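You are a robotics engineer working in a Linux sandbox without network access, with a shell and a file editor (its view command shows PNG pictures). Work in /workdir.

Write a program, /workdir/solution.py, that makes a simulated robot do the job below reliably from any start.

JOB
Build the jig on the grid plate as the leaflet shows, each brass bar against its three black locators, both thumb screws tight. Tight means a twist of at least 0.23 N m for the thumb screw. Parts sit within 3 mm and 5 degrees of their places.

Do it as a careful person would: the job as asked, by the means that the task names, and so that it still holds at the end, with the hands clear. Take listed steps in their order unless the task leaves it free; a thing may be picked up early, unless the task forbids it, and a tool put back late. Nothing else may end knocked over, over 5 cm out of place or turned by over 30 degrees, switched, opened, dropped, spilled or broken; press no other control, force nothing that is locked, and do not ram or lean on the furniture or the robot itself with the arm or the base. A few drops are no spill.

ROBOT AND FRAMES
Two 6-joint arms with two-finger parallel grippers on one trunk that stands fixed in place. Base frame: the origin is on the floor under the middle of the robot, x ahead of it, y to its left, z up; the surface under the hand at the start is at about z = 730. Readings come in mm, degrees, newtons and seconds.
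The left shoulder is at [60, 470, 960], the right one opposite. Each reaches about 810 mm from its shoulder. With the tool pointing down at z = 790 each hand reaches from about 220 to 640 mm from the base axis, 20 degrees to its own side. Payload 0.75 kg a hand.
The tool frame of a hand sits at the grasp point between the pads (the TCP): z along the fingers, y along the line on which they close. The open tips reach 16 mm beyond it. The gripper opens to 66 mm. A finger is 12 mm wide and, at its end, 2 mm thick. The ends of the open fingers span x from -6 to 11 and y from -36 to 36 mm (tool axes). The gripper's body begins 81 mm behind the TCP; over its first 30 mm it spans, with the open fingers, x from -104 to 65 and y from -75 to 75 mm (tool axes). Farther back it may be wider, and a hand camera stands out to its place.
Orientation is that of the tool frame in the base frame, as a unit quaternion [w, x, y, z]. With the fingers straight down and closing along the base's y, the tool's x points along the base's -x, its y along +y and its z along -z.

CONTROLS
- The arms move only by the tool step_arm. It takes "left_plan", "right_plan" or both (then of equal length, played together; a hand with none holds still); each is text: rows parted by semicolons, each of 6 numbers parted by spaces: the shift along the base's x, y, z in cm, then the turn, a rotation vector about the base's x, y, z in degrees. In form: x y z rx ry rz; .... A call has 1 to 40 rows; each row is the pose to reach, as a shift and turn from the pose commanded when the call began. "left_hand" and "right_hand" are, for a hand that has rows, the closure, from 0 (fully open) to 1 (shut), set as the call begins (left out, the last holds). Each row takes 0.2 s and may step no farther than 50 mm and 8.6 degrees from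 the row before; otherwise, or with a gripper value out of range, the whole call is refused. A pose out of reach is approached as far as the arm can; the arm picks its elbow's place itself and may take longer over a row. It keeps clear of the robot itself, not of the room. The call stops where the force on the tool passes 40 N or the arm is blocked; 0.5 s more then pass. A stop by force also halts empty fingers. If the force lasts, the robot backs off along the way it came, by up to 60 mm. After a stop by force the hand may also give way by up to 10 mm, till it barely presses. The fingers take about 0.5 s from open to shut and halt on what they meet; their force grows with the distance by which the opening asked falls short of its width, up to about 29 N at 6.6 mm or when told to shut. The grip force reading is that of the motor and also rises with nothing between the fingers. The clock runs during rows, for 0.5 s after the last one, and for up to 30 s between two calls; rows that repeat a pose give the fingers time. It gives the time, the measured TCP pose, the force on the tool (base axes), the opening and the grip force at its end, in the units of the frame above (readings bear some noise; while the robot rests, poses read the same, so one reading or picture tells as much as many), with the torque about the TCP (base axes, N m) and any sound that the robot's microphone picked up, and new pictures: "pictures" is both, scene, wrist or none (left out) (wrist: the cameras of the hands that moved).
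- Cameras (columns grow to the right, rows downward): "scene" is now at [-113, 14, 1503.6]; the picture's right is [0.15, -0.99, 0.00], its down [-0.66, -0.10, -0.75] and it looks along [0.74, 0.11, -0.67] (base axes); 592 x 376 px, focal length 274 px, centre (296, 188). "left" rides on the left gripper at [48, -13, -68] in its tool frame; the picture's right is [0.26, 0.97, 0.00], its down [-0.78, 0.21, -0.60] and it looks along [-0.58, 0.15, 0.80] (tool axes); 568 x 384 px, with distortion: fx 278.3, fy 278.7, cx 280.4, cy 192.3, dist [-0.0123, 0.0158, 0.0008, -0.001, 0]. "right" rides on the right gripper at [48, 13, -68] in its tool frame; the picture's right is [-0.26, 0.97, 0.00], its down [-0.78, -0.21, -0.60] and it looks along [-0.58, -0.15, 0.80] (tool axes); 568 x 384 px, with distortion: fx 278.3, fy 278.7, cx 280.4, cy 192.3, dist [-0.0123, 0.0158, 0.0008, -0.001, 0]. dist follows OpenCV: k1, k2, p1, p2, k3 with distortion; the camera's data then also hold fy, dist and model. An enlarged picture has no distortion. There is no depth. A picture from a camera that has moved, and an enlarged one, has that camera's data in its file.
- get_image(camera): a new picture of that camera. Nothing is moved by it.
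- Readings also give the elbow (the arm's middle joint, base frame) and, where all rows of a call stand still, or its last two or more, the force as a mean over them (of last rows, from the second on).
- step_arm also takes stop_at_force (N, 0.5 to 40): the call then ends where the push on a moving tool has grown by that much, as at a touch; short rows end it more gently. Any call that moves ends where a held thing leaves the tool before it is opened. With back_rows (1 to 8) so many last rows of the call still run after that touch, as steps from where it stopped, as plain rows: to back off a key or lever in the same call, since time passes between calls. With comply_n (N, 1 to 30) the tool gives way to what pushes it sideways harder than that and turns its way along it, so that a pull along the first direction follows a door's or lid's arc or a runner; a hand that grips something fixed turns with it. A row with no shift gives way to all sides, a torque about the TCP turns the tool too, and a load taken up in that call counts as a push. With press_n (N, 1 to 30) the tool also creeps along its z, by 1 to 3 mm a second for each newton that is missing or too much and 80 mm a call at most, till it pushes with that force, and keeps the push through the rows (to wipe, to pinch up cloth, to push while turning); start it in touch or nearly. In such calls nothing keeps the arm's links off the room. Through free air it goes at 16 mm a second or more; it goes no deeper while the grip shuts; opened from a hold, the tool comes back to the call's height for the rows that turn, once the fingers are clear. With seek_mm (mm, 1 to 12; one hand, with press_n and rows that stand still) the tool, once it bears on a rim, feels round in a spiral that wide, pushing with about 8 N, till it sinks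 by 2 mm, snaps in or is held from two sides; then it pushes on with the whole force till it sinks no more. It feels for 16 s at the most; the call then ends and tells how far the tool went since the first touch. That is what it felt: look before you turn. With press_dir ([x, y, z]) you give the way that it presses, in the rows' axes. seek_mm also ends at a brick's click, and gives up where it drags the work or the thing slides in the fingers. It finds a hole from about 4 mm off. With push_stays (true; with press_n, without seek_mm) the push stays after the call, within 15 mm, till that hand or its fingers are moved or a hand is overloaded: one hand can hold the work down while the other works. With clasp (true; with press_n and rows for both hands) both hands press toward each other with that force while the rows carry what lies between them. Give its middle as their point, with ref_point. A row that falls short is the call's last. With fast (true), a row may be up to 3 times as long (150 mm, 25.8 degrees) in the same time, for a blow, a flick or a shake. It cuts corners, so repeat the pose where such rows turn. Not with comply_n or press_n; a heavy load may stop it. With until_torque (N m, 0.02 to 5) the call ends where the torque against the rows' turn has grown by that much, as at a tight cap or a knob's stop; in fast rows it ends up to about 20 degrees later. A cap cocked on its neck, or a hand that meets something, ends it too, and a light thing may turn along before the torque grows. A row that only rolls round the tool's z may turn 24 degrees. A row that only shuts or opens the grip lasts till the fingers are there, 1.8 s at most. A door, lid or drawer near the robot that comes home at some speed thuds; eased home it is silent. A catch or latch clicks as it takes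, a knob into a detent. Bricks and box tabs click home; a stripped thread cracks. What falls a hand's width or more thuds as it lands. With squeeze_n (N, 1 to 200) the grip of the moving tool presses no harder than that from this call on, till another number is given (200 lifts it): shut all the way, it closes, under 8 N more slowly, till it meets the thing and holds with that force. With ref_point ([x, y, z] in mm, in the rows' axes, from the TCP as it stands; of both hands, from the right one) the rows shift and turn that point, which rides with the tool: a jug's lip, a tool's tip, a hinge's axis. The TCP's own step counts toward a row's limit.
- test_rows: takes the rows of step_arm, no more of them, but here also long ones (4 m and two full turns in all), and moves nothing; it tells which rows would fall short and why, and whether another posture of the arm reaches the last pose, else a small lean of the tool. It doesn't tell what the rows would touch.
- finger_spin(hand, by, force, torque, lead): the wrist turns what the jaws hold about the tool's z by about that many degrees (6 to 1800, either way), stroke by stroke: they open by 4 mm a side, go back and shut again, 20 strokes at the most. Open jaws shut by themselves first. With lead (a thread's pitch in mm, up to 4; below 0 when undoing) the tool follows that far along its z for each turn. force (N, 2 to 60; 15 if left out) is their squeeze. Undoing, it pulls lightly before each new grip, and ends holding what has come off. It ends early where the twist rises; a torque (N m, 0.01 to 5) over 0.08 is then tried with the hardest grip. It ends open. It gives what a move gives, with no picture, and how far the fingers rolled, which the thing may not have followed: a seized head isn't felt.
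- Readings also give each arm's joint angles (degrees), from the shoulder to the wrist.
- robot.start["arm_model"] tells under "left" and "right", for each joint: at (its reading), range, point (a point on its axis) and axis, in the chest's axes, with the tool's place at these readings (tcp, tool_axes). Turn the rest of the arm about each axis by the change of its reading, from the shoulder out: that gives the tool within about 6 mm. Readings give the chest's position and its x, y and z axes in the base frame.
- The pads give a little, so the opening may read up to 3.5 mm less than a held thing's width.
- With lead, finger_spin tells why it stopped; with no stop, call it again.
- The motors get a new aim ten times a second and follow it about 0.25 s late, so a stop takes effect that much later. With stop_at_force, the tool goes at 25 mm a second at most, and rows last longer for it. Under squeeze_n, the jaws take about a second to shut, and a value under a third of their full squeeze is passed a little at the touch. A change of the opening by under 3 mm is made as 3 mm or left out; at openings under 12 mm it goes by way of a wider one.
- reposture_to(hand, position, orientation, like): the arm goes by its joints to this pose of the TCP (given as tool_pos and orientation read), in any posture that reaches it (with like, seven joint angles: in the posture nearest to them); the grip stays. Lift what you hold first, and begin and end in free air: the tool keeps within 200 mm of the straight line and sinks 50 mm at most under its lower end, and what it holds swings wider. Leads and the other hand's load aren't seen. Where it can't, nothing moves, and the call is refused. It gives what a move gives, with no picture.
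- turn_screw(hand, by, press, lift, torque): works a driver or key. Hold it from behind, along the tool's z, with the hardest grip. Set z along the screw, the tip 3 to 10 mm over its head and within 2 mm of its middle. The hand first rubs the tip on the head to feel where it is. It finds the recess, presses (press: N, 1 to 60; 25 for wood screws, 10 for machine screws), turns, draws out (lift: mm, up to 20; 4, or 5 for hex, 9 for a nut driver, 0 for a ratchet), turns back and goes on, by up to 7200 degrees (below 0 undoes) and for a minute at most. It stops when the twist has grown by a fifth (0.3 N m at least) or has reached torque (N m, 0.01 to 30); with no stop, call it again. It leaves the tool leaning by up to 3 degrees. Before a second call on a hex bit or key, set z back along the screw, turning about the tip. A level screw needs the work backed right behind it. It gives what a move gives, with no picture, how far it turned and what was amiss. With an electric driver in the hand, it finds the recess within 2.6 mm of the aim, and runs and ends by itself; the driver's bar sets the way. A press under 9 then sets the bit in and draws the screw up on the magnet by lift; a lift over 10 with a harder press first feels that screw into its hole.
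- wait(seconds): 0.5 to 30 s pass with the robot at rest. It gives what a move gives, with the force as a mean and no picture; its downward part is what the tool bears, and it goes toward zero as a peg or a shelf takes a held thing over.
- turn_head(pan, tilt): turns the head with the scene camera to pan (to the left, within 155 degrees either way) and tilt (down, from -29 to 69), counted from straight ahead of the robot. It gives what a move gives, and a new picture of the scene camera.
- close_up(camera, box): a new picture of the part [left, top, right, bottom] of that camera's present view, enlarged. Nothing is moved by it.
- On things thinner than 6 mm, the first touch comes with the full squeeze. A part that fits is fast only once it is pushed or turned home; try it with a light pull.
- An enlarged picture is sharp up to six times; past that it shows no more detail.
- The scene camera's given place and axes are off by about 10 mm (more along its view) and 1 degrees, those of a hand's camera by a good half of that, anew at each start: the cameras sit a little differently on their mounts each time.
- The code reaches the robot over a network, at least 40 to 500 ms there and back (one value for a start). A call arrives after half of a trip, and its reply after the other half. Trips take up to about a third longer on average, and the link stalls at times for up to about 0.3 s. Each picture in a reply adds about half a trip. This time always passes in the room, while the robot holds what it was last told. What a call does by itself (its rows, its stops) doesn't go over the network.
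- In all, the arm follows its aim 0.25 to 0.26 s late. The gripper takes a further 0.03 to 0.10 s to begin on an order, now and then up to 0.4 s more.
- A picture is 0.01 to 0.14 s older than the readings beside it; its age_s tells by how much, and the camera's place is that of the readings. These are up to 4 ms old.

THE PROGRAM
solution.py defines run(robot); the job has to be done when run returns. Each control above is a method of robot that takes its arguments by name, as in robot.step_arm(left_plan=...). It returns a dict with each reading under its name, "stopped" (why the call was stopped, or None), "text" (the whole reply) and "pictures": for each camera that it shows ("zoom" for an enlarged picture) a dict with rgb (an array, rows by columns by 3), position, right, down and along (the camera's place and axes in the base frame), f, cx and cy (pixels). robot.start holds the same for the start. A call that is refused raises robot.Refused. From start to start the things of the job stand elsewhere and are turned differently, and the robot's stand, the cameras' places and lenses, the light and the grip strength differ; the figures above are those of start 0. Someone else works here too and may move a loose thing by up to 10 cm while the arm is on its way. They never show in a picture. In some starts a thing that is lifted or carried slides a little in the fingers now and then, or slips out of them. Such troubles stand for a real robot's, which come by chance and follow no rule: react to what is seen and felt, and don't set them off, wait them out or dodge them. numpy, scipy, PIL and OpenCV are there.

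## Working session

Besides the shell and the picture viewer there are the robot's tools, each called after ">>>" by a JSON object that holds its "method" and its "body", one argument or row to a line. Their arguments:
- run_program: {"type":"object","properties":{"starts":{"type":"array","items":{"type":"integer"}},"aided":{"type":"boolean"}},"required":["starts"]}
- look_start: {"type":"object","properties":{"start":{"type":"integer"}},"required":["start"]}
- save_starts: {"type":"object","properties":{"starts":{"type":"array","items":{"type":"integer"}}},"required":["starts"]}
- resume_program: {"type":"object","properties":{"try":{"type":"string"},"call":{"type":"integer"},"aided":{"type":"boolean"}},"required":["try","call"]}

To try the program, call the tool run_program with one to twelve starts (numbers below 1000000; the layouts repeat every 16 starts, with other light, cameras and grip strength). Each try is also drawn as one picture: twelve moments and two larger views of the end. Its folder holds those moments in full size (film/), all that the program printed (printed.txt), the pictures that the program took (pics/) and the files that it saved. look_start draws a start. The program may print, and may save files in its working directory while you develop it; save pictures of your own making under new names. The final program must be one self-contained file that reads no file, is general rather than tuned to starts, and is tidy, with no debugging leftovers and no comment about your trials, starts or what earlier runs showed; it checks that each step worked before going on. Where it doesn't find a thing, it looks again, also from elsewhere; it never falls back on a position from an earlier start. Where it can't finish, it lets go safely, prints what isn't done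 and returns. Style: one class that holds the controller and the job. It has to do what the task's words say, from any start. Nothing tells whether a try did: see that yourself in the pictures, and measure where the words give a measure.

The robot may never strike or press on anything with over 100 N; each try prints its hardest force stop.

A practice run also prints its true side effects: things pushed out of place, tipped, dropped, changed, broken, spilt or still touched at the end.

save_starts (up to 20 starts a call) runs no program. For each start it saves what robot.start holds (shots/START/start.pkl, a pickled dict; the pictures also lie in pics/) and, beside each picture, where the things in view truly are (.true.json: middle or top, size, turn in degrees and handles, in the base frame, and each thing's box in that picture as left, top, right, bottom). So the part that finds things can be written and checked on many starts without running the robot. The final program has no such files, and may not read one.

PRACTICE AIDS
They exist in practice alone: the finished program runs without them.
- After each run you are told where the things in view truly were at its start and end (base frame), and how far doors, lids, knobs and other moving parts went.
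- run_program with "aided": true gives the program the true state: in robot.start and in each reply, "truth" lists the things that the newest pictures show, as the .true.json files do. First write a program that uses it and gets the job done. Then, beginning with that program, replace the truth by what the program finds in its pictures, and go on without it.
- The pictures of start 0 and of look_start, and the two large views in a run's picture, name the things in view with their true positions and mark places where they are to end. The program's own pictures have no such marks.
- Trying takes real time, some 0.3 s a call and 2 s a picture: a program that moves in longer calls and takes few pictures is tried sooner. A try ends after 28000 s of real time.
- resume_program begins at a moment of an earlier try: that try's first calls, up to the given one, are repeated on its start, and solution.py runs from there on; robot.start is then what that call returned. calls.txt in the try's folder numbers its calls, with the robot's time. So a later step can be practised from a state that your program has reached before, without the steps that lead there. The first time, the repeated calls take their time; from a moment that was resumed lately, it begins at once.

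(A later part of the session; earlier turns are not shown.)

```bash
cd /workdir; cat src/m_control.py src/n_plan.py
```

```text
class Failed(Exception):
    """A step did not work; the caller may try it again."""


class Blocked(Failed):
    """A move ended early because of the force on the tool."""


MISHAPS = (Failed, ValueError, IndexError, cv2.error)


class JigBuilder:
    """Drives the arms, finds the parts and builds the jig."""

    PARK = np.array([-25, -28, 118, 0, 90, -25]) * DEG
    JOINT_STEP = np.array([8, 7, 7, 16, 14, 20]) * DEG
    PROBES = 1.3 * np.array([(0, 0), (0, 0), (1, 0), (-1, 0), (2, 0), (0, 1), (0, -1), (1, 1), (1, -1), (3, 0),
                             (-1, 1), (-1, -1), (-2, 0), (2, 1), (2, -1)])
    LEARNING = np.array([0.5, 0.5, 0.5, 0.3, 0.3, 0.3])
    ERROR_SPREAD = np.r_[np.array([1, 1, 1, 3, 3, 5]) * DEG, 20, 20, 20, np.array([0.5, 0.5, 2]) * DEG,
                         5, 5, 5, [0.4 * DEG] * 3]

    def __init__(self, robot):
        self.robot = robot
        self.reply = robot.start
        self.arms = [self.make_arm(name, sign) for name, sign in (("left", -1), ("right", 1))]
        self.scene = None
        self.deck = ([box((-400, 170), (-700, 700), (0, 835), "robot")], ORIGIN)
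        self.parts = []
        self.steps = leaflet_steps()

    def make_arm(self, name, sign):
        start = self.robot.start
        shoulder = np.add(start["arm_model"][name]["point"][1], start["chest position"])
        arm = Record(name=name, sign=sign, shoulder=shoulder, mount=frame(origin=shoulder), zero=np.zeros(6),
                     tip=np.eye(4), errors=np.zeros(18), sightings=[], white=None, way=np.zeros(6), held=None)
        arm.limits = (np.array(start["arm_model"][name]["range"])[READ_JOINTS] + [0.6, -0.6]).T * DEG
        self.read(arm)
        arm.aim = arm.q + sag_and_friction(sign, arm.q)[0]
        arm.lens = arm.given_lens = inverse(self.tool(arm)) @ camera_pose(start["pictures"][name])
        return arm

    # ------------------------------------------------------------ moving

    def read(self, arm):
        """Takes the joint angles from the last reply, refined by the tool pose that it gives."""
        q = np.array(self.reply[arm.name + "_joint angles"])[READ_JOINTS] * DEG
        turn = Rotation.from_quat(np.roll(self.reply[arm.name + "_orientation"], -1)).as_matrix()
        miss = twist_to(frame(turn, self.reply[arm.name + "_tool_pos"] - arm.shoulder), forward(arm.sign, q))
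        weights = 1 / np.array([0.12] * 3 + [0.001] * 3)
        rows = np.vstack([jacobian(arm.sign, q) * weights[:, None], np.eye(6) / 0.0007])
        arm.q = q + np.linalg.lstsq(rows, np.r_[miss * weights, np.zeros(6)], rcond=None)[0]
        arm.opening = max(self.reply[arm.name + "_gripper_width"], 0.0)

    @staticmethod
    def tool_at(arm, q):
        return arm.mount @ forward(arm.sign, q + arm.zero) @ arm.tip

    def tool(self, arm):
        return self.tool_at(arm, arm.q)

    @staticmethod
    def joints_for(arm, pose):
        return backward(arm.sign, inverse(arm.mount) @ pose @ inverse(arm.tip)) - arm.zero

    @staticmethod
    def joint_room(arm, q):
        """How far the joints are from their limits and from a straight elbow or wrist."""
        room = np.minimum(np.minimum(q, q + arm.zero) - JOINT_LOW, JOINT_HIGH - q)
        return room.min(-1)

    def send(self, arm, aims, opening=None, **options):
        """Plays joint aims as rows, cut finer where they are too long; says whether all were in reach."""
        start, rows, pending = forward(arm.sign, arm.aim), [arm.aim], list(np.clip(aims, *arm.limits))
        while pending:
            step = twist_to(forward(arm.sign, pending[0]), forward(arm.sign, rows[-1]))
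            if length(step[:3]) > 60 or length(step[3:]) > 20 * DEG:
                pending.insert(0, (rows[-1] + pending[0]) / 2)
            else:
                rows.append(pending.pop(0))
                if length(step[:3]) > 49 or length(step[3:]) > 8.4 * DEG:
                    options["fast"] = True
        rows = rows[1:]
        if len(rows) > 40:
            half = len(rows) // 2
            self.send(arm, rows[:half], opening)
            return self.send(arm, rows[half:], **options)
        twists = [twist_to(forward(arm.sign, row), start) / [10, 10, 10, DEG, DEG, DEG] for row in rows]
        options[arm.name + "_plan"] = ";".join(" ".join("%.4f" % value for value in twist) for twist in twists)
        if opening is not None:
            options[arm.name + "_hand"] = float(np.clip(1 - opening / 66, 0, 1))
        try:
            self.reply = self.robot.step_arm(**options)
        except self.robot.Refused as refusal:
            raise Failed("a move was refused: %s" % refusal)
        self.read(arm)
        arm.aim = rows[-1]
        stopped = self.reply["stopped"]
        whole = not stopped and "out of reach" not in self.reply["text"]
        if not whole:
            arm.aim, arm.way = arm.q + sag_and_friction(arm.sign, arm.q)[0], np.zeros(6)
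        if stopped:
            raise (Blocked if "force on the tool" in stopped else Failed)("the %s arm was %s" % (arm.name, stopped))
        return whole

    def follow(self, arm, path, wait=0, hold=0, learn=True, **options):
        """Runs through joint postures, the aims leading by sag and friction, with still rows before and after."""
        aims, last = [arm.aim] * wait, arm.q
        for q in path:
            arm.way = np.where(abs(q - last) > 0.01 * DEG, np.sign(q - last), arm.way)
            sag, friction = sag_and_friction(arm.sign, q)
            aims.append(q + sag + arm.way * friction)
            last = q
        whole = self.send(arm, aims + aims[-1:] * hold, **options)
        if whole and learn:
            arm.aim = arm.aim + self.LEARNING * (arm.q - last)
        return whole

    def swing(self, arm, postures, pace=1.0, **options):
        """Goes through the postures, straight in the joints, starting and ending gently."""
        points = np.vstack([arm.q, *postures])
        fine = np.vstack([np.linspace(a, b, 8, endpoint=False) for a, b in zip(points, points[1:])] + [points[-1]])
        poses = forward(arm.sign, fine)
        steps = np.array([twist_to(b, a) for a, b in zip(poses, poses[1:])])
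        rows = [length(steps[:, :3]) / 45, length(steps[:, 3:]) / (13 * DEG),
                (abs(np.diff(fine, axis=0)) / self.JOINT_STEP).max(1)]
        cost = np.r_[0, np.cumsum(np.max(rows, 0) + 1e-6)]
        count = int(cost[-1] / pace + 2.7)
        speed = np.minimum(np.minimum(np.arange(count) + 1, count - np.arange(count)) ** 1.5, 5)
        marks = np.cumsum(speed) / speed.sum() * cost[-1]
        return self.follow(arm, np.transpose([np.interp(marks, cost, joint) for joint in fine.T]), **options)

    def line(self, arm, start, goal):
        """Postures along a straight move of the tool."""
        twist = twist_to(goal, start)
        count = 1 + int(max(length(twist[:3]) / 12, length(twist[3:]) / (6 * DEG)))
        return self.joints_for(arm, np.array([nudged(start, twist * (i + 1) / count) for i in range(count)]))

    def glide(self, arm, *goals, pace=0.4, **options):
        poses = [self.tool(arm), *goals]
        return self.swing(arm, [self.line(arm, a, b) for a, b in zip(poses, poses[1:])], pace, **options)

    # ------------------------------------------------------------ cameras

    def scene_view(self, region):
        """A sharp picture of the region (world points), pieced together from enlargements."""
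        scene = self.scene
        pixels = project(scene, region)
        size = np.array(scene.rgb.shape[1::-1])
        zoom = int(np.clip(round(1050 / scene.f), 2, 6))
        low, high = np.maximum(np.floor(pixels.min(0)), 0), np.minimum(np.ceil(pixels.max(0)), size)
        tile = size // zoom
        counts = np.ceil((high - low) / (tile - 2)).astype(int)
        view = Record(f=scene.f * zoom, centre=(scene.centre - low) * zoom, pose=scene.pose,
                      rgb=np.zeros((*((high - low)[::-1] * zoom).astype(int), 3), np.float32))
        for index in np.transpose(mesh(*map(range, counts))):
            corner = np.minimum(np.maximum(low + index * (tile - 2) - 1, 0), size - tile)
            reply = self.robot.close_up(camera="scene", box=[int(v) for v in (*corner, *(corner + tile))])
            piece = make_view(reply["pictures"]["zoom"], scene.pose, scene.white)
            scale = view.f / piece.f
            cv2.warpAffine(piece.rgb, np.c_[scale * np.eye(2), view.centre - scale * piece.centre],
                           view.rgb.shape[1::-1], view.rgb, cv2.INTER_LINEAR, cv2.BORDER_TRANSPARENT)
        view.blockers = []
        return view

    def hand_view(self, arm):
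        """The hand camera's picture from the last reply."""
        tool = self.tool(arm)
        view = make_view(self.reply["pictures"][arm.name], tool @ arm.lens, 200 if arm.white is None else arm.white)
        view.blockers = [(finger_pieces(arm.opening) + finger_pieces(arm.opening, KNUCKLE), tool)]
        return view

    @staticmethod
    def plate_grey(view):
        spots = PLATE_HOLES + [-15, 0, 0]
        shown = in_picture(view, project(view, spots), 3) & (spots[:, 0] > -60)
        shown &= ~hidden(view.pose[:3, 3], spots, view.blockers, 2.0)
        return np.median(sample(cv2.blur(view.rgb, (3, 3)), project(view, spots[shown])), (0,))

    def find_plate(self):
        """Finds the hole grid with the scene camera, which from then on stays as it is."""
        region = np.transpose(mesh([250, 830], [-600, 600], [730]))
        for pan, tilt in ((0, 48), (0, 42), (15, 50), (-15, 50)):
            picture = self.robot.turn_head(pan=pan, tilt=tilt)["pictures"]["scene"]
            self.scene = make_view(picture, camera_pose(picture))
            self.scene.white = np.full(3, 200.0)
            view = self.scene_view(region)
            pose = locate_grid(view, 730 - TABLE_TOP)
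            if pose is not None:
                break
        else:
            raise Failed("the grid plate was not found")
        plate = view.pose @ inverse(pose)
        to_world = inverse(frame(spin(2, heading(plate[:3, 0])), plate[:3, 3]))
        for arm in self.arms:
            arm.mount = arm.first_mount = to_world @ arm.mount
        view.pose = self.scene.pose = pose
        self.deck = (self.deck[0], to_world)
        grey = self.plate_grey(view)
        self.scene.white *= grey
        view.rgb /= grey
        return view

    def add_sighting(self, arm, view, search=False):
        """Pairs the holes in a hand camera's picture with the grid's and fits the arm's errors anew."""
        holes = BORES[in_picture(view, project(view, BORES), -80 if search else 0)]
        blobs = hole_blobs(view)
        blobs = blobs[(rays(view, blobs)[:, 2] < -0.1) & (abs(on_level(view, blobs, 0)[:, :2]) < [170, 260]).all(1)]
        if len(blobs) < 8 or len(holes) < 8:
            return False
        start = search_holes(view, blobs) if search else view.pose
        _, used, paired = match_holes(view, blobs, holes, start, (5, 3, 1.5, 1))
        if len(used) < max(8, 0.55 * len(blobs)):
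            return False
        arm.sightings.append((arm.q, holes[used], (blobs[paired] - view.centre) / view.f))
        postures = np.array([sighting[0] for sighting in arm.sightings])
        points, seen = (np.vstack([sighting[k] for sighting in arm.sightings]) for k in (1, 2))
        owner = np.concatenate([np.full(len(s[1]), index) for index, s in enumerate(arm.sightings)])
        spread = np.where(owner == owner[-1], 0.3, 1.0)[:, None] / view.f

        def misfit(errors):
            values = errors * self.ERROR_SPREAD
            arm.zero, arm.mount = values[:6], nudged(arm.first_mount, values[6:12])
            arm.lens = inverse(arm.tip) @ nudged(arm.given_lens, values[12:])
            local = carry(inverse(self.tool_at(arm, postures) @ arm.lens)[owner], points[:, None])[:, 0]
            return np.r_[((local[:, :2] / local[:, 2:] - seen) / spread).ravel(), errors]

        fit = least_squares(misfit, arm.errors, max_nfev=10)
        agrees = abs(fit.x).max() < 5 and fit.fun[:2 * len(owner)].std() < 1.5
        if agrees:
            arm.errors = fit.x
        else:
            arm.sightings.pop()
        misfit(arm.errors)
        return agrees

    def view_plate(self, arm, raised):
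        """Sights the plate from several sides, from afar at first; returns the pictures that were of use."""
        outward, pictures = heading(-arm.mount[:3, 3]), []
        looks = [(30, 0, 22, 190), (60, -35, 20, 150), (40, 40, 30, 150), (130, -65, 5, 150), (230, -10, 5, 190),
                 (150, 65, 25, 170), (0, 15, 45, 110), (20, -20, 40, 80), (50, 0, 30, 70)]
        for y, swing, tilt, away in looks:
            poses = pointing([-15, -arm.sign * y, 0], outward + arm.sign * swing * DEG, (tilt + np.arange(0, 25, 3)) * DEG)
            postures = self.joints_for(arm, poses @ frame(origin=(0, 0, -away - raised)))
            postures = postures[self.joint_room(arm, postures) > 4 * DEG]
            if len(postures) and (len(arm.sightings) >= 3 or away > 140):
                self.travel(arm, postures[0], hold=2, opening=50 if len(pictures) % 2 else 66, pictures="wrist")
                view = self.hand_view(arm)
                if self.add_sighting(arm, view, search=len(arm.sightings) < 3):
                    pictures.append((self.reply["pictures"][arm.name], arm.opening, self.plate_grey(self.hand_view(arm))))
        return pictures

    def calibrate(self, arm):
        """Learns the arm's errors from views of the plate, and where its camera sees the fingers."""
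        for raised in (0, 30, 60):
            arm.sightings, arm.errors = [], np.zeros(18)
            pictures = self.view_plate(arm, raised)
            if len(pictures) >= 5:
                arm.white = 200 * np.median([grey for _, _, grey in pictures], 0)
                return self.find_fingers(arm, pictures)
        raise Failed("the %s hand's camera does not find the plate" % arm.name)

    def find_fingers(self, arm, pictures):
        poses = []
        for picture, opening, _ in pictures:
            view = make_view(picture, arm.lens, arm.white)
            view.blockers = [(finger_pieces(opening, [(z + 4, *rest) for z, *rest in FINGER[1:3]]), ORIGIN)]
            pose, support = fit_shape(finger_pieces(opening, FINGER[:2]), np.eye(4), [view],
                                      lambda pose: twist_to(pose, np.eye(4)) / ([2] * 3 + [0.2 * DEG] * 3), (9, 6, 3, 2, 2))
            poses.append(twist_to(pose, np.eye(4)))
        arm.tip = nudged(np.eye(4), np.median(poses, 0))
        arm.lens = inverse(arm.tip) @ arm.lens


    # ------------------------------------------------------------ planning

    def obstacles(self, *but):
        """Everything that the hand must keep clear of."""
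        return [(FIXTURES, ORIGIN), self.deck] + [(part.kind.pieces, part.pose) for part in self.parts
                                                  if not any(part is other for other in but)]

    def reach_cost(self, arm, tools, hover, stay, slack=0.0):
        """How awkward these tool poses and the ones above them are; infinite where out of reach."""
        low, high = (self.joints_for(arm, shifted(tools, rise * Z)) for rise in (0, hover))
        room = np.minimum(self.joint_room(arm, low), self.joint_room(arm, high))
        cost = 2.5 * ramp(room, 19 * DEG, 0) ** 2 + 4 * ramp(room, 5 * DEG, 0)
        cost += stay * ramp(abs(high - arm.q).max(-1), 0, 40 * DEG)
        return np.where((room > max(2 - slack, 0.7) * DEG) & (abs(high - low).max(-1) < 40 * DEG), cost, np.inf)

    def rate_holds(self, arm, kind, pose, holds, obstacles, stay=0.0, slack=0.0):
        """For each hold on a part in this pose: its cost, the best tool pose for it and the opening."""
        tools = pose @ spins(kind) @ holds[:, None]
        cost, opening = 12 * tools[..., 2, 1] ** 2, np.zeros(tools.shape[:2])
        cost[(tools[..., 2, 2] > 0.04 * slack - 0.4) | (cost > 4 + slack)] = np.inf
        free = np.isfinite(cost)
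        cost[free] += self.reach_cost(arm, tools[free], kind.hover, stay, slack)
        free = np.isfinite(cost)
        if free.any():
            gap = distance(carry(tools[free], HAND_BODY), obstacles, 16.0).min(1)
            cost[free] += np.where(gap > 3 - slack, (1 - gap / 16) ** 2 * 4, np.inf)
            free = np.isfinite(cost)
        if free.any():
            plays = np.array([18, 12, 7])
            gaps = [distance(carry(tools[free], finger_points(kind.width + play)), obstacles, 5.0).min(1)
                    for play in (*plays, 0)]
            gaps = np.minimum(gaps[:-1], gaps[-1])
            costs = np.where(gaps > 0.3 - slack, (1 - gaps / 5) ** 2 * 3, np.inf) + np.array([[0], [0.3], [1.5]])
            cost[free] += costs.min(0)
            opening[free] = kind.width + plays[costs.argmin(0)]
        best = np.arange(len(holds)), cost.argmin(1)
        return Record(cost=cost[best], tool=tools[best], opening=opening[best])

    def free_spots(self, part):
        """Places on the table before the board with room to put the part down, left, middle and right."""
        spots = np.transpose(mesh(np.arange(-230, -139, 15), np.arange(-390, 391, 15), [TABLE_TOP]))
        room = distance(spots + 6 * Z, [(FIXTURES[1:], ORIGIN)] + self.obstacles(part)[1:], 75.0)
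        return [spots[np.argmax(room - 0.1 * length(spots[:, :2] - [-160, y]))] for y in (-260, 0, 260)]

    def plan_move(self, part, goal, rests, stay=0.0, slack=0.0):
        """The first hold of the cheapest way to bring the part to the goal, putting it down between if need be.

        The places for that are rated once and kept in the list rests.
        """
        kind, obstacles = part.kind, self.obstacles(part)
        holds, weakness = grips(kind.name)

        def rated(place, stay, slack):
            place.rates = [self.rate_holds(arm, kind, place.pose, holds, obstacles, stay, slack) for arm in self.arms]
            return place

        places = [rated(Record(pose=part.pose), stay, slack), rated(goal, 0, slack)]
        if not any(np.isfinite(rate.cost).any() for rate in places[0].rates):
            return None
        for detour in (False, True):
            if detour:
                rests[:] = rests or [rated(rest, 0, -0.8) for spot in self.free_spots(part)
                                     for rest in resting_poses(kind, spot)]
                places += [rest for rest in rests if not lies_at(part, rest.pose, 30, 15 * DEG)]
            costs = np.array([[rate.cost for rate in place.rates] for place in places])
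            moves = (costs[:, None] + costs + weakness).reshape(len(places), len(places), -1)
            legs = moves.min(2) + [0, 0, *(3 + place.risk for place in places[2:])]
            onward = dijkstra(np.where(np.isfinite(legs), legs + 0.01, 0).T, indices=1)
            first = 1 + np.argmin((legs[0] + onward)[1:])
            total = legs[0, first] + onward[first]
            if total < (np.inf if detour else 9 + stay):
                which, hold = divmod(moves[0, first].argmin(), len(holds))
                rate = places[0].rates[which]
                return Record(arm=self.arms[which], cost=total, tool=rate.tool[hold], opening=rate.opening[hold],
                              goal=places[first])
        return None

    def plan_turn(self, part, stay=0.0, slack=0.0):
        """A hold askew to a long part that lies out of reach: shutting the jaws turns it to where it can be taken."""
        if part.kind.is_round:
            return None
        kind, obstacles, plans = part.kind, self.obstacles(part), []
        holds, weakness = grips(kind.name)
        places = carry(holds, [PINCH])[:, 0, 0].round()
        angles = np.outer([-1, 1], [15, 25, 33, 40, 45, 50, 55]).ravel() * DEG
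        for angle, place in zip(*mesh(angles, np.intersect1d(places, [-32, -24, -12, 0, 12, 24, 32]))):
            turned = nudged(part.pose @ frame(origin=place * X), np.r_[0, 0, 0, angle * Z]) @ frame(origin=-place * X)
            central, pivot = abs(places) == abs(place), carry(part.pose, [place * X])
            crowded = ramp(distance(carry(turned, kind.skin) + 3 * Z, obstacles).min(), 2, -10)
            for arm in self.arms:
                rate = self.rate_holds(arm, kind, turned, holds[central], obstacles, stay, slack)
                fingers = carry(rate.tool, finger_points(66))
                gap, straddle = (distance(fingers, bodies, 6.0).min(1) for bodies in (obstacles, [(kind.pieces, part.pose)]))
                cost = rate.cost + weakness[central] + 8 * crowded + 3 * ramp(straddle, 6, 0) ** 2
                cost[(gap < 0.3) | (straddle < 1.5) | (length(carry(rate.tool, [PINCH])[:, 0] - pivot) > 20)] = np.inf
                plans.append(Record(arm=arm, cost=cost.min(), tool=rate.tool[cost.argmin()], opening=66, goal=None,
                                    turned=turned))
        plan = min(plans, key=lambda plan: plan.cost)
        return plan if np.isfinite(plan.cost) else None

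    def vantage(self, spot, bearing):
        """An arm and a posture in which its camera looks down on the spot, a little from that bearing."""
        azimuths, tilts = mesh(np.arange(0, 360, 15) * DEG, np.arange(-48, 49, 8) * DEG)
        tools = pointing(spot, azimuths, tilts) @ frame(origin=(42, 0, -125))
        gaps = distance(carry(tools, np.vstack([HAND_BODY, finger_points(66)])), self.obstacles()).min(1)
        costs = [8 * length(unit((tools @ arm.lens)[:, :3, 3] - spot) - spin(2, bearing) @ spin(1, 15 * DEG) @ Z)
                 + self.reach_cost(arm, tools, 0, 1) + np.where(gaps > 20, 0, np.inf) for arm in self.arms]
        which, best = divmod(np.argmin(costs), len(tools))
        if not np.isfinite(costs[which][best]):
            return None, None
        return self.arms[which], self.joints_for(self.arms[which], tools[best])

    def clear_way(self, arm, goal, rises):
        """The lowest way to a posture that keeps the hand and its load clear, and a pace for it."""
        points = np.vstack([HAND_BODY, finger_points(arm.opening)]
                           + ([carry(arm.held.in_hand, arm.held.kind.skin)] if arm.held else []))
        obstacles, ways = self.obstacles(arm.held), []
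        for rise, tuck in zip(*mesh(rises, [0, 12])):
            lift = np.array([0, -rise - tuck, 1.5 * tuck, 0, 0, 0]) * DEG
            way = [np.minimum(q + lift, JOINT_HIGH) for q in (arm.q, goal)] * bool(rise) + [goal]
            tools = self.tool_at(arm, np.vstack([np.linspace(a, b, 14) for a, b in zip([arm.q] + way, way)]))
            gaps = distance(carry(tools, points), obstacles).min(1)
            ends = np.minimum(*(gaps[k] + 0.15 * length(tools[:, :3, 3] - tools[k, :3, 3]) for k in (0, -1)))
            ways.append(((gaps - np.minimum(ends - 3, 22)).min(), way))
            if ways[-1][0] >= 0:
                return way, 1.0
        return max(ways, key=itemgetter(0))[1], 0.6

    def travel(self, arm, goal, **options):
        """Goes to a posture with the other arm out of the way; after a stop, once more, higher and slower."""
        for other in self.arms:
            if other is not arm and abs(other.q - self.PARK).max() > 8 * DEG:
                self.travel(other, self.PARK)
        try:
            self.swing(arm, *self.clear_way(arm, goal, [0, 4, 8, 13, 20]), **options)
        except Blocked as trouble:
            print(trouble)
            self.swing(arm, self.clear_way(arm, goal, [8, 13, 20])[0], 0.4, **options)
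```

```bash
cd /workdir; cat src/o_actions.py src/q_main.py
```

```text
    # ------------------------------------------------------------ handling

    def settle(self, arm, goal, within, point=PINCH, tries=4):
        """Corrects till a point that rides with the tool is over its place; says whether it got there."""
        for left in range(tries, -1, -1):
            miss = carry(self.tool(arm), [point])[0] - carry(goal, [point])[0]
            if length(miss * [1, 1, 0.5]) < within:
                return True
            if left:
                self.follow(arm, [self.joints_for(arm, goal)], hold=2)
        return False

    def set_jaws(self, arm, opening, rows=5, **options):
        return self.send(arm, [arm.aim] * rows, opening, **options)

    def look_at(self, arm, part, view):
        """Finds the part anew in a hand camera's view."""
        supports = self.obstacles(part)
        view.blockers = view.blockers + supports
        middle = carry(part.pose, [part.kind.middle])[0]
        coarse = weigh_colours(crop(view, middle, part.kind.radius + 45), {piece.colour for piece in part.kind.pieces})
        return locate(part.kind, view, coarse, project(coarse, middle).round(), supports, 20, [part])[0]

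    def look_in_hand(self, arm, view):
        """Fits the held part to the view; returns how well it is borne out."""
        part, tool = arm.held, self.tool(arm)
        along = 2 if part.kind.is_round else 0
        expected = part.in_hand
        ray = unit(carry(tool @ expected, [part.kind.middle])[0] - view.pose[:3, 3])
        view.blockers = view.blockers + self.obstacles(part)

        def prior(pose):
            local = inverse(tool) @ pose
            middle = carry(local, [part.kind.middle])[0]
            drift = twist_to(pose, start) / ([5] * 3 + [10 * DEG] * 3)
            deeper = carry(pose - start, [part.kind.middle])[0] @ ray
            return np.r_[middle[1] / 0.7, local[1, along] / (2 * DEG), drift, deeper / 2]

        best = (0.0, tool @ expected)
        for drop, pivot in [(0, 0), (6, 0), (0, 15), (0, -15), (12, 0), (-6, 0), (6, 20), (6, -20),
                            (0, 35), (0, -35), (0, 60), (0, -60), (0, 85), (0, -85)]:
            start = shifted(tool @ frame(spin(1, pivot * DEG), PINCH) @ frame(origin=-PINCH) @ expected, -drop * Z)
            pose, support = fit_shape(part.kind.drawn, start, [view], prior, (14, 9, 6, 4, 3, 2))
            best = max(best, (support - 0.1 * bool(drop or pivot), pose), key=itemgetter(0))
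            if best[0] > 0.5:
                break
        part.in_hand = inverse(tool) @ best[1]
        return best[0]

    def inspect(self, arm, part):
        """Corrects the part's pose by the newest picture of the hand's camera."""
        seen = self.look_at(arm, part, self.hand_view(arm))
        if seen.support < (0.35 if seen.fill > 0.15 else 0.6):
            raise Failed("the %s is not where it was" % part.kind.name)
        vars(part).update(vars(seen))

    def seek(self, kind, near, bearing):
        """Searches the work area with the hands' cameras for one more part of this kind, starting near a point."""
        spots = np.transpose(mesh([-190, -30, 120], np.arange(-480, 481, 160), [BOARD_TOP]))
        spots, hunches = [near, *spots[np.argsort(length(spots - near))]], 4
        while spots:
            spot = spots.pop(0)
            arm, posture = self.vantage(spot, bearing)
            if arm:
                self.travel(arm, posture, hold=2, opening=66, pictures="wrist")
                view = self.hand_view(arm)
                view.blockers += self.obstacles()
                for part in find_parts(view, [(kind, 1)], self.parts, self.obstacles()):
                    part = self.look_at(arm, part, self.hand_view(arm))
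                    middle = carry(part.pose, [kind.middle])[0]
                    if length(middle - spot) > 55 and hunches:
                        spots, hunches = [middle, *spots], hunches - 1
                    elif part.fill > 0.25 and part.support > 0.42:
                        self.parts.append(part)
                        return part
        raise Failed("no loose %s is seen" % kind.name)

    @staticmethod
    def grips_as(arm, part):
        return -4.5 < arm.opening - part.kind.width < 1.5

    def check_held(self, arm):
        """Makes sure, by the newest reading and picture, that the part is in the hand, and how it sits."""
        if not self.grips_as(arm, arm.held) or self.look_in_hand(arm, self.hand_view(arm)) < 0.3:
            raise Failed("the %s is not held well" % arm.held.kind.name)

    def stand_off(self, arm, tool, part):
        """A clear pose over the tool's from which the hand's camera has the whole part in view."""
        backs, rises = mesh(np.array([1, 0.5, 0]) * part.kind.radius, [30, 45, 65])
        poses = shifted(tool, np.outer(rises, Z) - np.outer(backs, (tool @ arm.lens)[:3, 2]))
        gaps = distance(carry(poses, np.vstack([HAND_BODY, finger_points(66)])), self.obstacles()).min(1)
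        room = self.joint_room(arm, self.joints_for(arm, poses)) / DEG
        return poses[np.argmax(np.minimum(gaps, 12) + 3 * np.minimum(room, 4) + backs / 25 - rises / 20)]

    def approach(self, part, slot, rests):
        """Brings a hand to where it sees the part, and plans its hold from there."""
        last = None
        for _ in range(5):
            stay = 4 * (last is not None)
            plan = (self.plan_move(part, slot, rests, stay) or self.plan_turn(part, stay)
                    or self.plan_move(part, slot, rests, stay, slack=1.5) or self.plan_turn(part, stay, slack=1.5))
            if plan is None:
                raise Failed("no hand can take the %s" % part.kind.name)
            arm = plan.arm
            posture = self.joints_for(arm, self.stand_off(arm, plan.tool, part))
            if arm is last and abs(posture - arm.q).max() < 20 * DEG:
                return plan
            self.travel(arm, posture, hold=2, opening=min(plan.opening + 14, 66), pictures="wrist")
            self.inspect(arm, part)
            last = arm
        raise Failed("the %s is not seen clearly" % part.kind.name)

    def grip(self, plan, part):
        """Lowers the open fingers round the part and shuts them."""
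        arm, above = plan.arm, shifted(plan.tool, 22 * Z)
        level = shifted(plan.tool, max(self.tool(arm)[2, 3] - plan.tool[2, 3] - 10, 23) * Z)
        self.glide(arm, level, above, hold=2, opening=plan.opening)
        self.settle(arm, above, 1.5)
        self.glide(arm, plan.tool, pace=0.25, hold=2)
        if not self.settle(arm, plan.tool, 1.3, tries=2) and length(twist_to(plan.tool, self.tool(arm))[:3]) > 4:
            raise Failed("the fingers did not get round the %s" % part.kind.name)
        self.set_jaws(arm, 0)

    def lift(self, arm, part):
        if not self.grips_as(arm, part):
            raise Failed("the fingers missed the %s" % part.kind.name)
        arm.held, part.in_hand = part, inverse(self.tool(arm)) @ part.pose
        self.glide(arm, shifted(self.tool(arm), part.kind.hover * Z), hold=2, pictures="wrist")
        self.check_held(arm)

    def hold_for(self, arm, goal, stay=0.0):
        """The tool pose and the opening with which to leave the held part at the goal."""
        part = arm.held
        rate = self.rate_holds(arm, part.kind, goal.pose, inverse(part.in_hand)[None], self.obstacles(part), stay, 2.5)
        if not np.isfinite(rate.cost[0]):
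            raise Failed("the %s can't be put down as it is held" % part.kind.name)
        return rate.tool[0], rate.opening[0]

    def hover_over(self, arm, goal, look=True):
        """Brings the held part over the goal and looks at both; returns what hold_for gives then."""
        above = shifted(self.hold_for(arm, goal)[0], arm.held.kind.hover * Z)
        self.travel(arm, self.joints_for(arm, above), hold=2, pictures="wrist")
        if look:
            self.add_sighting(arm, self.hand_view(arm))
            self.check_held(arm)
        return self.hold_for(arm, goal, stay=4)

    def held_pose(self, arm):
        return self.tool(arm) @ arm.held.in_hand

    def release(self, arm, opening):
        arm.held.pose, part, arm.held = self.held_pose(arm), arm.held, None
        self.withdraw(arm, part, opening)

    def withdraw(self, arm, part, opening):
        """Opens the jaws, lifts the hand off the part and takes a picture of it."""
        self.set_jaws(arm, opening, rows=3)
        tool = self.tool(arm)
        away = self.stand_off(arm, tool, part)
        self.glide(arm, shifted(tool, max(away[2, 3] - tool[2, 3] - 10, 23) * Z), away, hold=2, pictures="wrist")

    def enter(self, arm, pose, mouth):
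        """Lowers the held part, turned as in that pose, till its tip is in the hole with that mouth.

        It feels for the hole mostly along the camera's ray, which is the way in which the picture tells least.
        """
        part = arm.held
        inward = unit((arm.mount[:3, 3] - mouth) * [1, 1, 0])
        ray = unit((mouth - (self.tool(arm) @ arm.lens)[:3, 3]) * [1, 1, 0])
        tip = part.kind.foot * Z
        for attempt, (along, across) in enumerate(self.PROBES):
            offset = 0.7 * inward + along * ray + across * np.cross(Z, ray)
            tool = frame(pose[:3, :3], mouth + offset - pose[:3, :3] @ tip) @ inverse(part.in_hand)
            self.glide(arm, shifted(tool, 3 * Z), hold=2, **({"pictures": "wrist"} if attempt % 2 else {}))
            if attempt % 2:
                self.add_sighting(arm, self.hand_view(arm))
                self.check_held(arm)
            self.settle(arm, shifted(tool, 3 * Z), 0.7, carry(part.in_hand, [tip])[0])
            self.glide(arm, shifted(tool, -7 * Z), pace=0.2, hold=2, learn=False)
            if carry(self.held_pose(arm), [tip])[0, 2] < mouth[2] - 2:
                return
        raise Failed("the %s did not find its hole" % part.kind.name)

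    def seat_peg(self, arm, slot):
        tool, opening = self.hover_over(arm, slot)
        self.enter(arm, tool @ arm.held.in_hand, slot.pose[:3, 3])
        for push in (3, 8, 14):
            self.glide(arm, shifted(tool, -push * Z), pace=0.2, hold=2, learn=False)
            if self.held_pose(arm)[2, 3] < 1.0:
                break
        self.glide(arm, tool, hold=1, learn=False)
        part = arm.held
        self.release(arm, opening)
        part.pose = slot.pose

    def lay_bar(self, arm, slot):
        """Sets the bar on its pads a little clear of the locators and slides it against them."""
        tool, opening = self.hover_over(arm, slot)
        toward = np.array([1, -np.sign(slot.pose[1, 3]), 0])
        self.glide(arm, shifted(tool, 20 * Z - 3 * toward), hold=2)
        self.settle(arm, shifted(tool, 20 * Z - 3 * toward), 1.2)
        self.glide(arm, shifted(tool, Z - 3 * toward), pace=0.2, hold=2)
        self.glide(arm, shifted(tool, 5 * toward - Z), pace=0.1, hold=2, learn=False)
        self.release(arm, opening)

    def put_down(self, arm, goal, look=True):
        tool, opening = self.hover_over(arm, goal, look)
        self.glide(arm, shifted(tool, 3 * Z), hold=2)
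        self.settle(arm, shifted(tool, 3 * Z), 0.7)
        self.glide(arm, shifted(tool, -1.5 * Z), pace=0.1, hold=2, learn=False)
        self.release(arm, opening)

    def start_screw(self, arm, slot):
        """Puts the screw through the strap's hole and stands it in the mouth of the thread."""
        strap = min((part for part in self.parts if part.kind is STRAP),
                    key=lambda part: length(part.pose[:3, 3] - slot.pose[:3, 3]))
        tool, opening = self.hover_over(arm, slot)
        view = self.hand_view(arm)
        if in_picture(view, project(view, strap.pose[:3, 3]), 25):
            self.inspect(arm, strap)
        self.enter(arm, tool @ arm.held.in_hand, carry(strap.pose, [STRAP.high * Z])[0])
        tool = self.hold_for(arm, slot, stay=4)[0]
        self.glide(arm, shifted(tool, 10 * Z), pace=0.25, hold=2)
        self.settle(arm, shifted(tool, 10 * Z), 0.7)
        self.glide(arm, shifted(tool, Z), pace=0.2, hold=2, learn=False)
        if self.held_pose(arm)[2, 3] > slot.pose[2, 3] + 9:
            raise Failed("the thumb screw does not go through the strap")
        self.release(arm, opening)

    def stroke_arc(self, arm, slot):
        """Tool poses round the screw's head when it is down, clockwise, as far as the arm can turn it."""
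        head, arcs = carry(slot.pose, [SCREW.middle])[0], []
        azimuths = heading(head - arm.mount[:3, 3]) + np.arange(90, -91, -5) * DEG
        for tilt in np.arange(12, 55, 4) * DEG:
            tools = pointing(head, azimuths, tilt) @ frame(origin=-PINCH)
            free = self.joint_room(arm, self.joints_for(arm, shifted(tools, 5 * Z))) > 6 * DEG
            free &= distance(carry(tools, HAND_BODY), self.obstacles()).min(1) > 8
            arcs += [tools[run][free[run]] for run in np.split(np.arange(len(free)), np.flatnonzero(~free))]
        return max(arcs, key=len)

    def head_offset(self, arm, slot):
        """By the newest picture, how far the head of the screw in this slot is from its final place."""
        start = frame(origin=(*slot.pose[:2, 3], slot.part.pose[2, 3]))
        pose, support = fit_shape([SCREW.drawn[0], SCREW.drawn[-1]], start, [self.hand_view(arm)],
                                  lambda pose: twist_to(pose, start) / [0.5, 0.5, 3, 0.01, 0.01, 0.01])
        if support < 0.3:
            raise Failed("the thumb screw is not seen in its place")
        slot.part.pose = pose
        return pose[:3, 3] - slot.pose[:3, 3]

    def stroke(self, arm, tools, opening, **options):
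        """Sets the jaws and swings the hand through the poses; returns the clockwise twist that it then feels."""
        self.swing(arm, self.joints_for(arm, tools), wait=3, opening=opening, **options)
        return self.reply[arm.name + "_ft_torque"][2]

    def tighten(self, slot):
        """Turns the screw in, stroke by stroke, till it is down and two strokes have met more than the twist for tight."""
        arm, arc = max(((arm, self.stroke_arc(arm, slot)) for arm in self.arms), key=lambda pair: len(pair[1]))
        if len(arc) < 8:
            raise Failed("no hand can turn the thumb screw")
        half, two_turns = len(arc) // 2, 144 // len(arc) + 1
        offset = (slot.part.pose[2, 3] - slot.pose[2, 3]) * Z
        self.travel(arm, self.joints_for(arm, shifted(arc[half], 35 * Z)), opening=46)
        self.glide(arm, shifted(arc[half], offset))
        idle, twists, heights = [self.stroke(arm, shifted(arc[half:], offset), 46)], [], []
        while np.sum(twists - np.median(idle) >= 1.2 * TIGHT) < 2:
            self.stroke(arm, shifted(arc[::-1], offset), 46, hold=2, pictures="wrist")
            offset = self.head_offset(arm, slot)
            heights.append(offset[2])
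            if len(heights) > two_turns and heights[-1 - two_turns] - heights[-1] < 0.6:
                break
            offset[:2] *= offset[2] < 3
            self.settle(arm, shifted(arc[0], offset), 1.5, tries=2)
            twist = self.stroke(arm, shifted(arc, offset - (3 if offset[2] > 3 else 1) * Z), 0, learn=False)
            if not self.grips_as(arm, slot.part):
                raise Failed("the fingers missed the thumb screw")
            (idle if offset[2] > 2.5 else twists).append(twist)
        self.withdraw(arm, slot.part, 46)
        if heights[-1] > 2:
            raise Failed("the thumb screw does not draw in")
        if max(twists, default=0) - np.median(idle) < TIGHT:
            raise Failed("the thumb screw is not tight")

    def set_aside(self, arm):
        """Puts the held part down on the table, as steadily as the hold allows."""
        part, places = arm.held, []
        for spot in self.free_spots(part):
            places += resting_poses(part.kind, spot)
            for tilt in (0, 25):
                turn = (pointing(spot, heading(spot - arm.mount[:3, 3]), tilt * DEG) @ part.in_hand)[:3, :3]
                places.append(Record(pose=touching(part.kind, turn, spot + 4 * Z), risk=12))
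        holds, obstacles = inverse(part.in_hand)[None], self.obstacles(part)
        self.put_down(arm, min(places, key=lambda place: place.risk + self.rate_holds(
            arm, part.kind, place.pose, holds, obstacles, 1, 2.5).cost[0]), look=False)

    def clear(self, arm):
        """Gets the hand away from the work and empty, whatever it was doing."""
        if arm.held and arm.opening < 4:
            arm.held = None
        if not arm.held and arm.opening > 4:
            self.set_jaws(arm, min(arm.opening + 8, 66), rows=3)
        rise = (arm.held.kind.hover if arm.held else 45) * (self.tool(arm)[2, 3] < 90)
        if rise:
            self.glide(arm, shifted(self.tool(arm), rise * Z), hold=1)
        if arm.held:
            self.set_aside(arm)

    # ------------------------------------------------------------ the job

    def slots(self):
        return [slot for step in self.steps for slot in step]

    def loose_parts(self, kind):
        return [part for part in self.parts if part.kind is kind and all(slot.part is not part for slot in self.slots())]

    def park(self):
        for arm in self.arms:
            if abs(arm.q - self.PARK).max() > 8 * DEG:
                self.travel(arm, self.PARK)

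    def covered(self, slot):
        """Whether a part of a later step rests on this slot's."""
        above = [(other.kind.pieces, other.pose) for other in self.slots()
                 if other.part and other.pose[2, 3] > slot.pose[2, 3]]
        return distance(carry(slot.pose, slot.kind.skin) + 3 * Z, above).min() < -1.5

    def in_place(self, slot, view):
        """Fits the slot's part to the view; says whether it is seen there, and None if too little of it shows."""
        part, view = slot.part, Record(**{**vars(view), "blockers": self.obstacles(slot.part)})
        if len(outline(view, part.kind.pieces, part.pose)[0]) < 15:
            return None
        start, spread = (part.pose, [1, 1, 1, 0.01, 0.01, 1]) if part.kind.is_round else (
            slot.pose, [9, 9, 0.3, 0.01, 0.01, 1])
        pose, support = fit_shape(part.kind.drawn, start, [view], lambda pose: twist_to(pose, start) / spread)
        if support > 0.4 and not part.kind.is_round:
            part.pose = pose
        return bool(support > 0.4 and (part.kind.is_round or lies_at(part, slot.pose, 2.4, 4 * DEG)))

    def survey(self):
        """With the scene camera, checks the parts that are in their slots and finds the others anew."""
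        self.park()
        view = self.scene_view(np.transpose(mesh([-260, 230], [-560, 560], [TABLE_TOP, 20])))
        centre_on_plate(view)
        earlier, self.parts = self.parts, [slot.part for slot in self.slots() if slot.part]
        doubted = [slot for slot in self.slots()
                   if slot.part and not self.covered(slot) and self.in_place(slot, view) is False]
        self.parts = [slot.part for slot in self.slots() if slot.part and all(slot is not other for other in doubted)]
        view.blockers = [body for body in self.obstacles() if body is not self.deck]
        wanted = [(kind, kind.count - sum(part.kind is kind for part in self.parts)) for kind in KINDS]
        self.parts += find_parts(view, [entry for entry in wanted if entry[1]], self.parts, view.blockers, earlier)
        for slot in doubted:
            if len(self.loose_parts(slot.kind)) > sum(other.kind is slot.kind and not other.part for other in self.slots()):
                slot.part, slot.done, slot.failures = None, False, slot.failures + 1
            else:
                self.parts.append(slot.part)
        for slot in self.slots():
            for part in self.loose_parts(slot.kind):
                self.accept(part, slot)

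    @staticmethod
    def accept(part, slot):
        """Books the part into the slot if it sits there; a hole centres a round one, and a screw may still stand high."""
        rise = np.clip(part.pose[2, 3] - slot.pose[2, 3], 0, 7 * (part.kind is SCREW)) * Z
        within, angle = (4.5, 8 * DEG) if part.kind.is_round else (2.6, 4 * DEG)
        if not slot.part and lies_at(part, shifted(slot.pose, rise), within, angle):
            slot.part, slot.done = part, part.kind is not SCREW
            if part.kind.is_round:
                part.pose = shifted(slot.pose, rise)

    def choose_part(self, slot):
        """A loose part for the slot, first of all one that lies on the plate; a doubtful one gets a closer look."""
        parts, side, bearing = self.loose_parts(slot.kind), np.sign(slot.pose[1, 3]), 2.4 * slot.failures
        if not parts:
            return self.seek(slot.kind, np.array([0, 350 * side, BOARD_TOP]), bearing)
        parts.sort(key=lambda part: np.inf if (abs(part.pose[:2, 3]) < [90, 150]).all() else part.pose[1, 3] * side)
        part = parts[-1 - slot.failures // 3 % len(parts)]
        if part.fill > 0.4 and part.support > 0.52 and not slot.failures:
            return part
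        self.parts = [other for other in self.parts if other is not part]
        return self.seek(slot.kind, carry(part.pose, [part.kind.middle])[0], bearing)

    def fill(self, slot):
        """Brings a part into the slot, and tightens it if it is a screw."""
        if not slot.part:
            part = self.choose_part(slot)
            self.bring(part, slot)
            self.accept(part, slot)
            if not slot.part:
                raise Failed("the %s does not sit in its place" % part.kind.name)
        if slot.kind is SCREW:
            self.tighten(slot)
            slot.done = True

    def bring(self, part, slot):
        """Takes the part to the slot, turning it or handing it over by way of the table where need be."""
        finish = {BAR.name: self.lay_bar, STRAP.name: self.put_down, SCREW.name: self.start_screw}
        rests = []
        for _ in range(6):
            plan = self.approach(part, slot, rests)
            self.grip(plan, part)
            if plan.goal is None:
                part.pose = plan.turned
                self.withdraw(plan.arm, part, 66)
            else:
                self.lift(plan.arm, part)
                leave = finish.get(part.kind.name, self.seat_peg) if plan.goal is slot else self.put_down
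                leave(plan.arm, plan.goal)
                part.stance, part.cost = plan.goal.stance, -0.15
            if plan.goal is slot and part.kind is SCREW:
                return
            self.inspect(plan.arm, part)
            if plan.goal is slot:
                return
        raise Failed("the %s can't be turned the right way" % part.kind.name)

    def recover(self):
        """Empties both hands and takes them out of the way."""
        for arm in self.arms:
            for attempt in range(4):
                try:
                    if arm.held or abs(arm.q - self.PARK).max() > 8 * DEG:
                        self.clear(arm)
                        self.travel(arm, self.PARK)
                    break
                except MISHAPS as trouble:
                    print("while clearing the hand:", trouble)

    def next_slot(self):
        """The leaflet's first step that is not done, and the slot in it to work on; None when all are done."""
        return next(((number, min((slot for slot in step if not slot.done), key=lambda slot: slot.failures // 2))
                     for number, step in enumerate(self.steps) if not all(slot.done for slot in step)), (None, None))

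    def build(self):
        """Fills the slots in the leaflet's order, and looks at everything anew after each step and each mishap."""
        while True:
            self.survey()
            step, slot = self.next_slot()
            if slot is None:
                return
            if slot.failures >= 8:
                raise Failed("gave up on a %s" % slot.kind.name)
            try:
                while self.next_slot()[0] == step:
                    slot = self.next_slot()[1]
                    self.fill(slot)
            except MISHAPS as trouble:
                print(trouble)
                slot.failures += 1
                self.recover()

    def get_ready(self):
        for arm in self.arms:
            self.swing(arm, [self.PARK])
        self.find_plate()
        for arm in self.arms:
            self.calibrate(arm)

    def do_job(self):
        try:
            self.get_ready()
            self.build()
        except MISHAPS as trouble:
            print("stopped:", trouble)
            self.recover()
        for slot in self.slots():
            if not slot.done:
                print("not done: %s at (%.0f, %.0f) on the plate" % (slot.kind.name, *slot.pose[:2, 3]))


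def run(robot):
    JigBuilder(robot).do_job()
```

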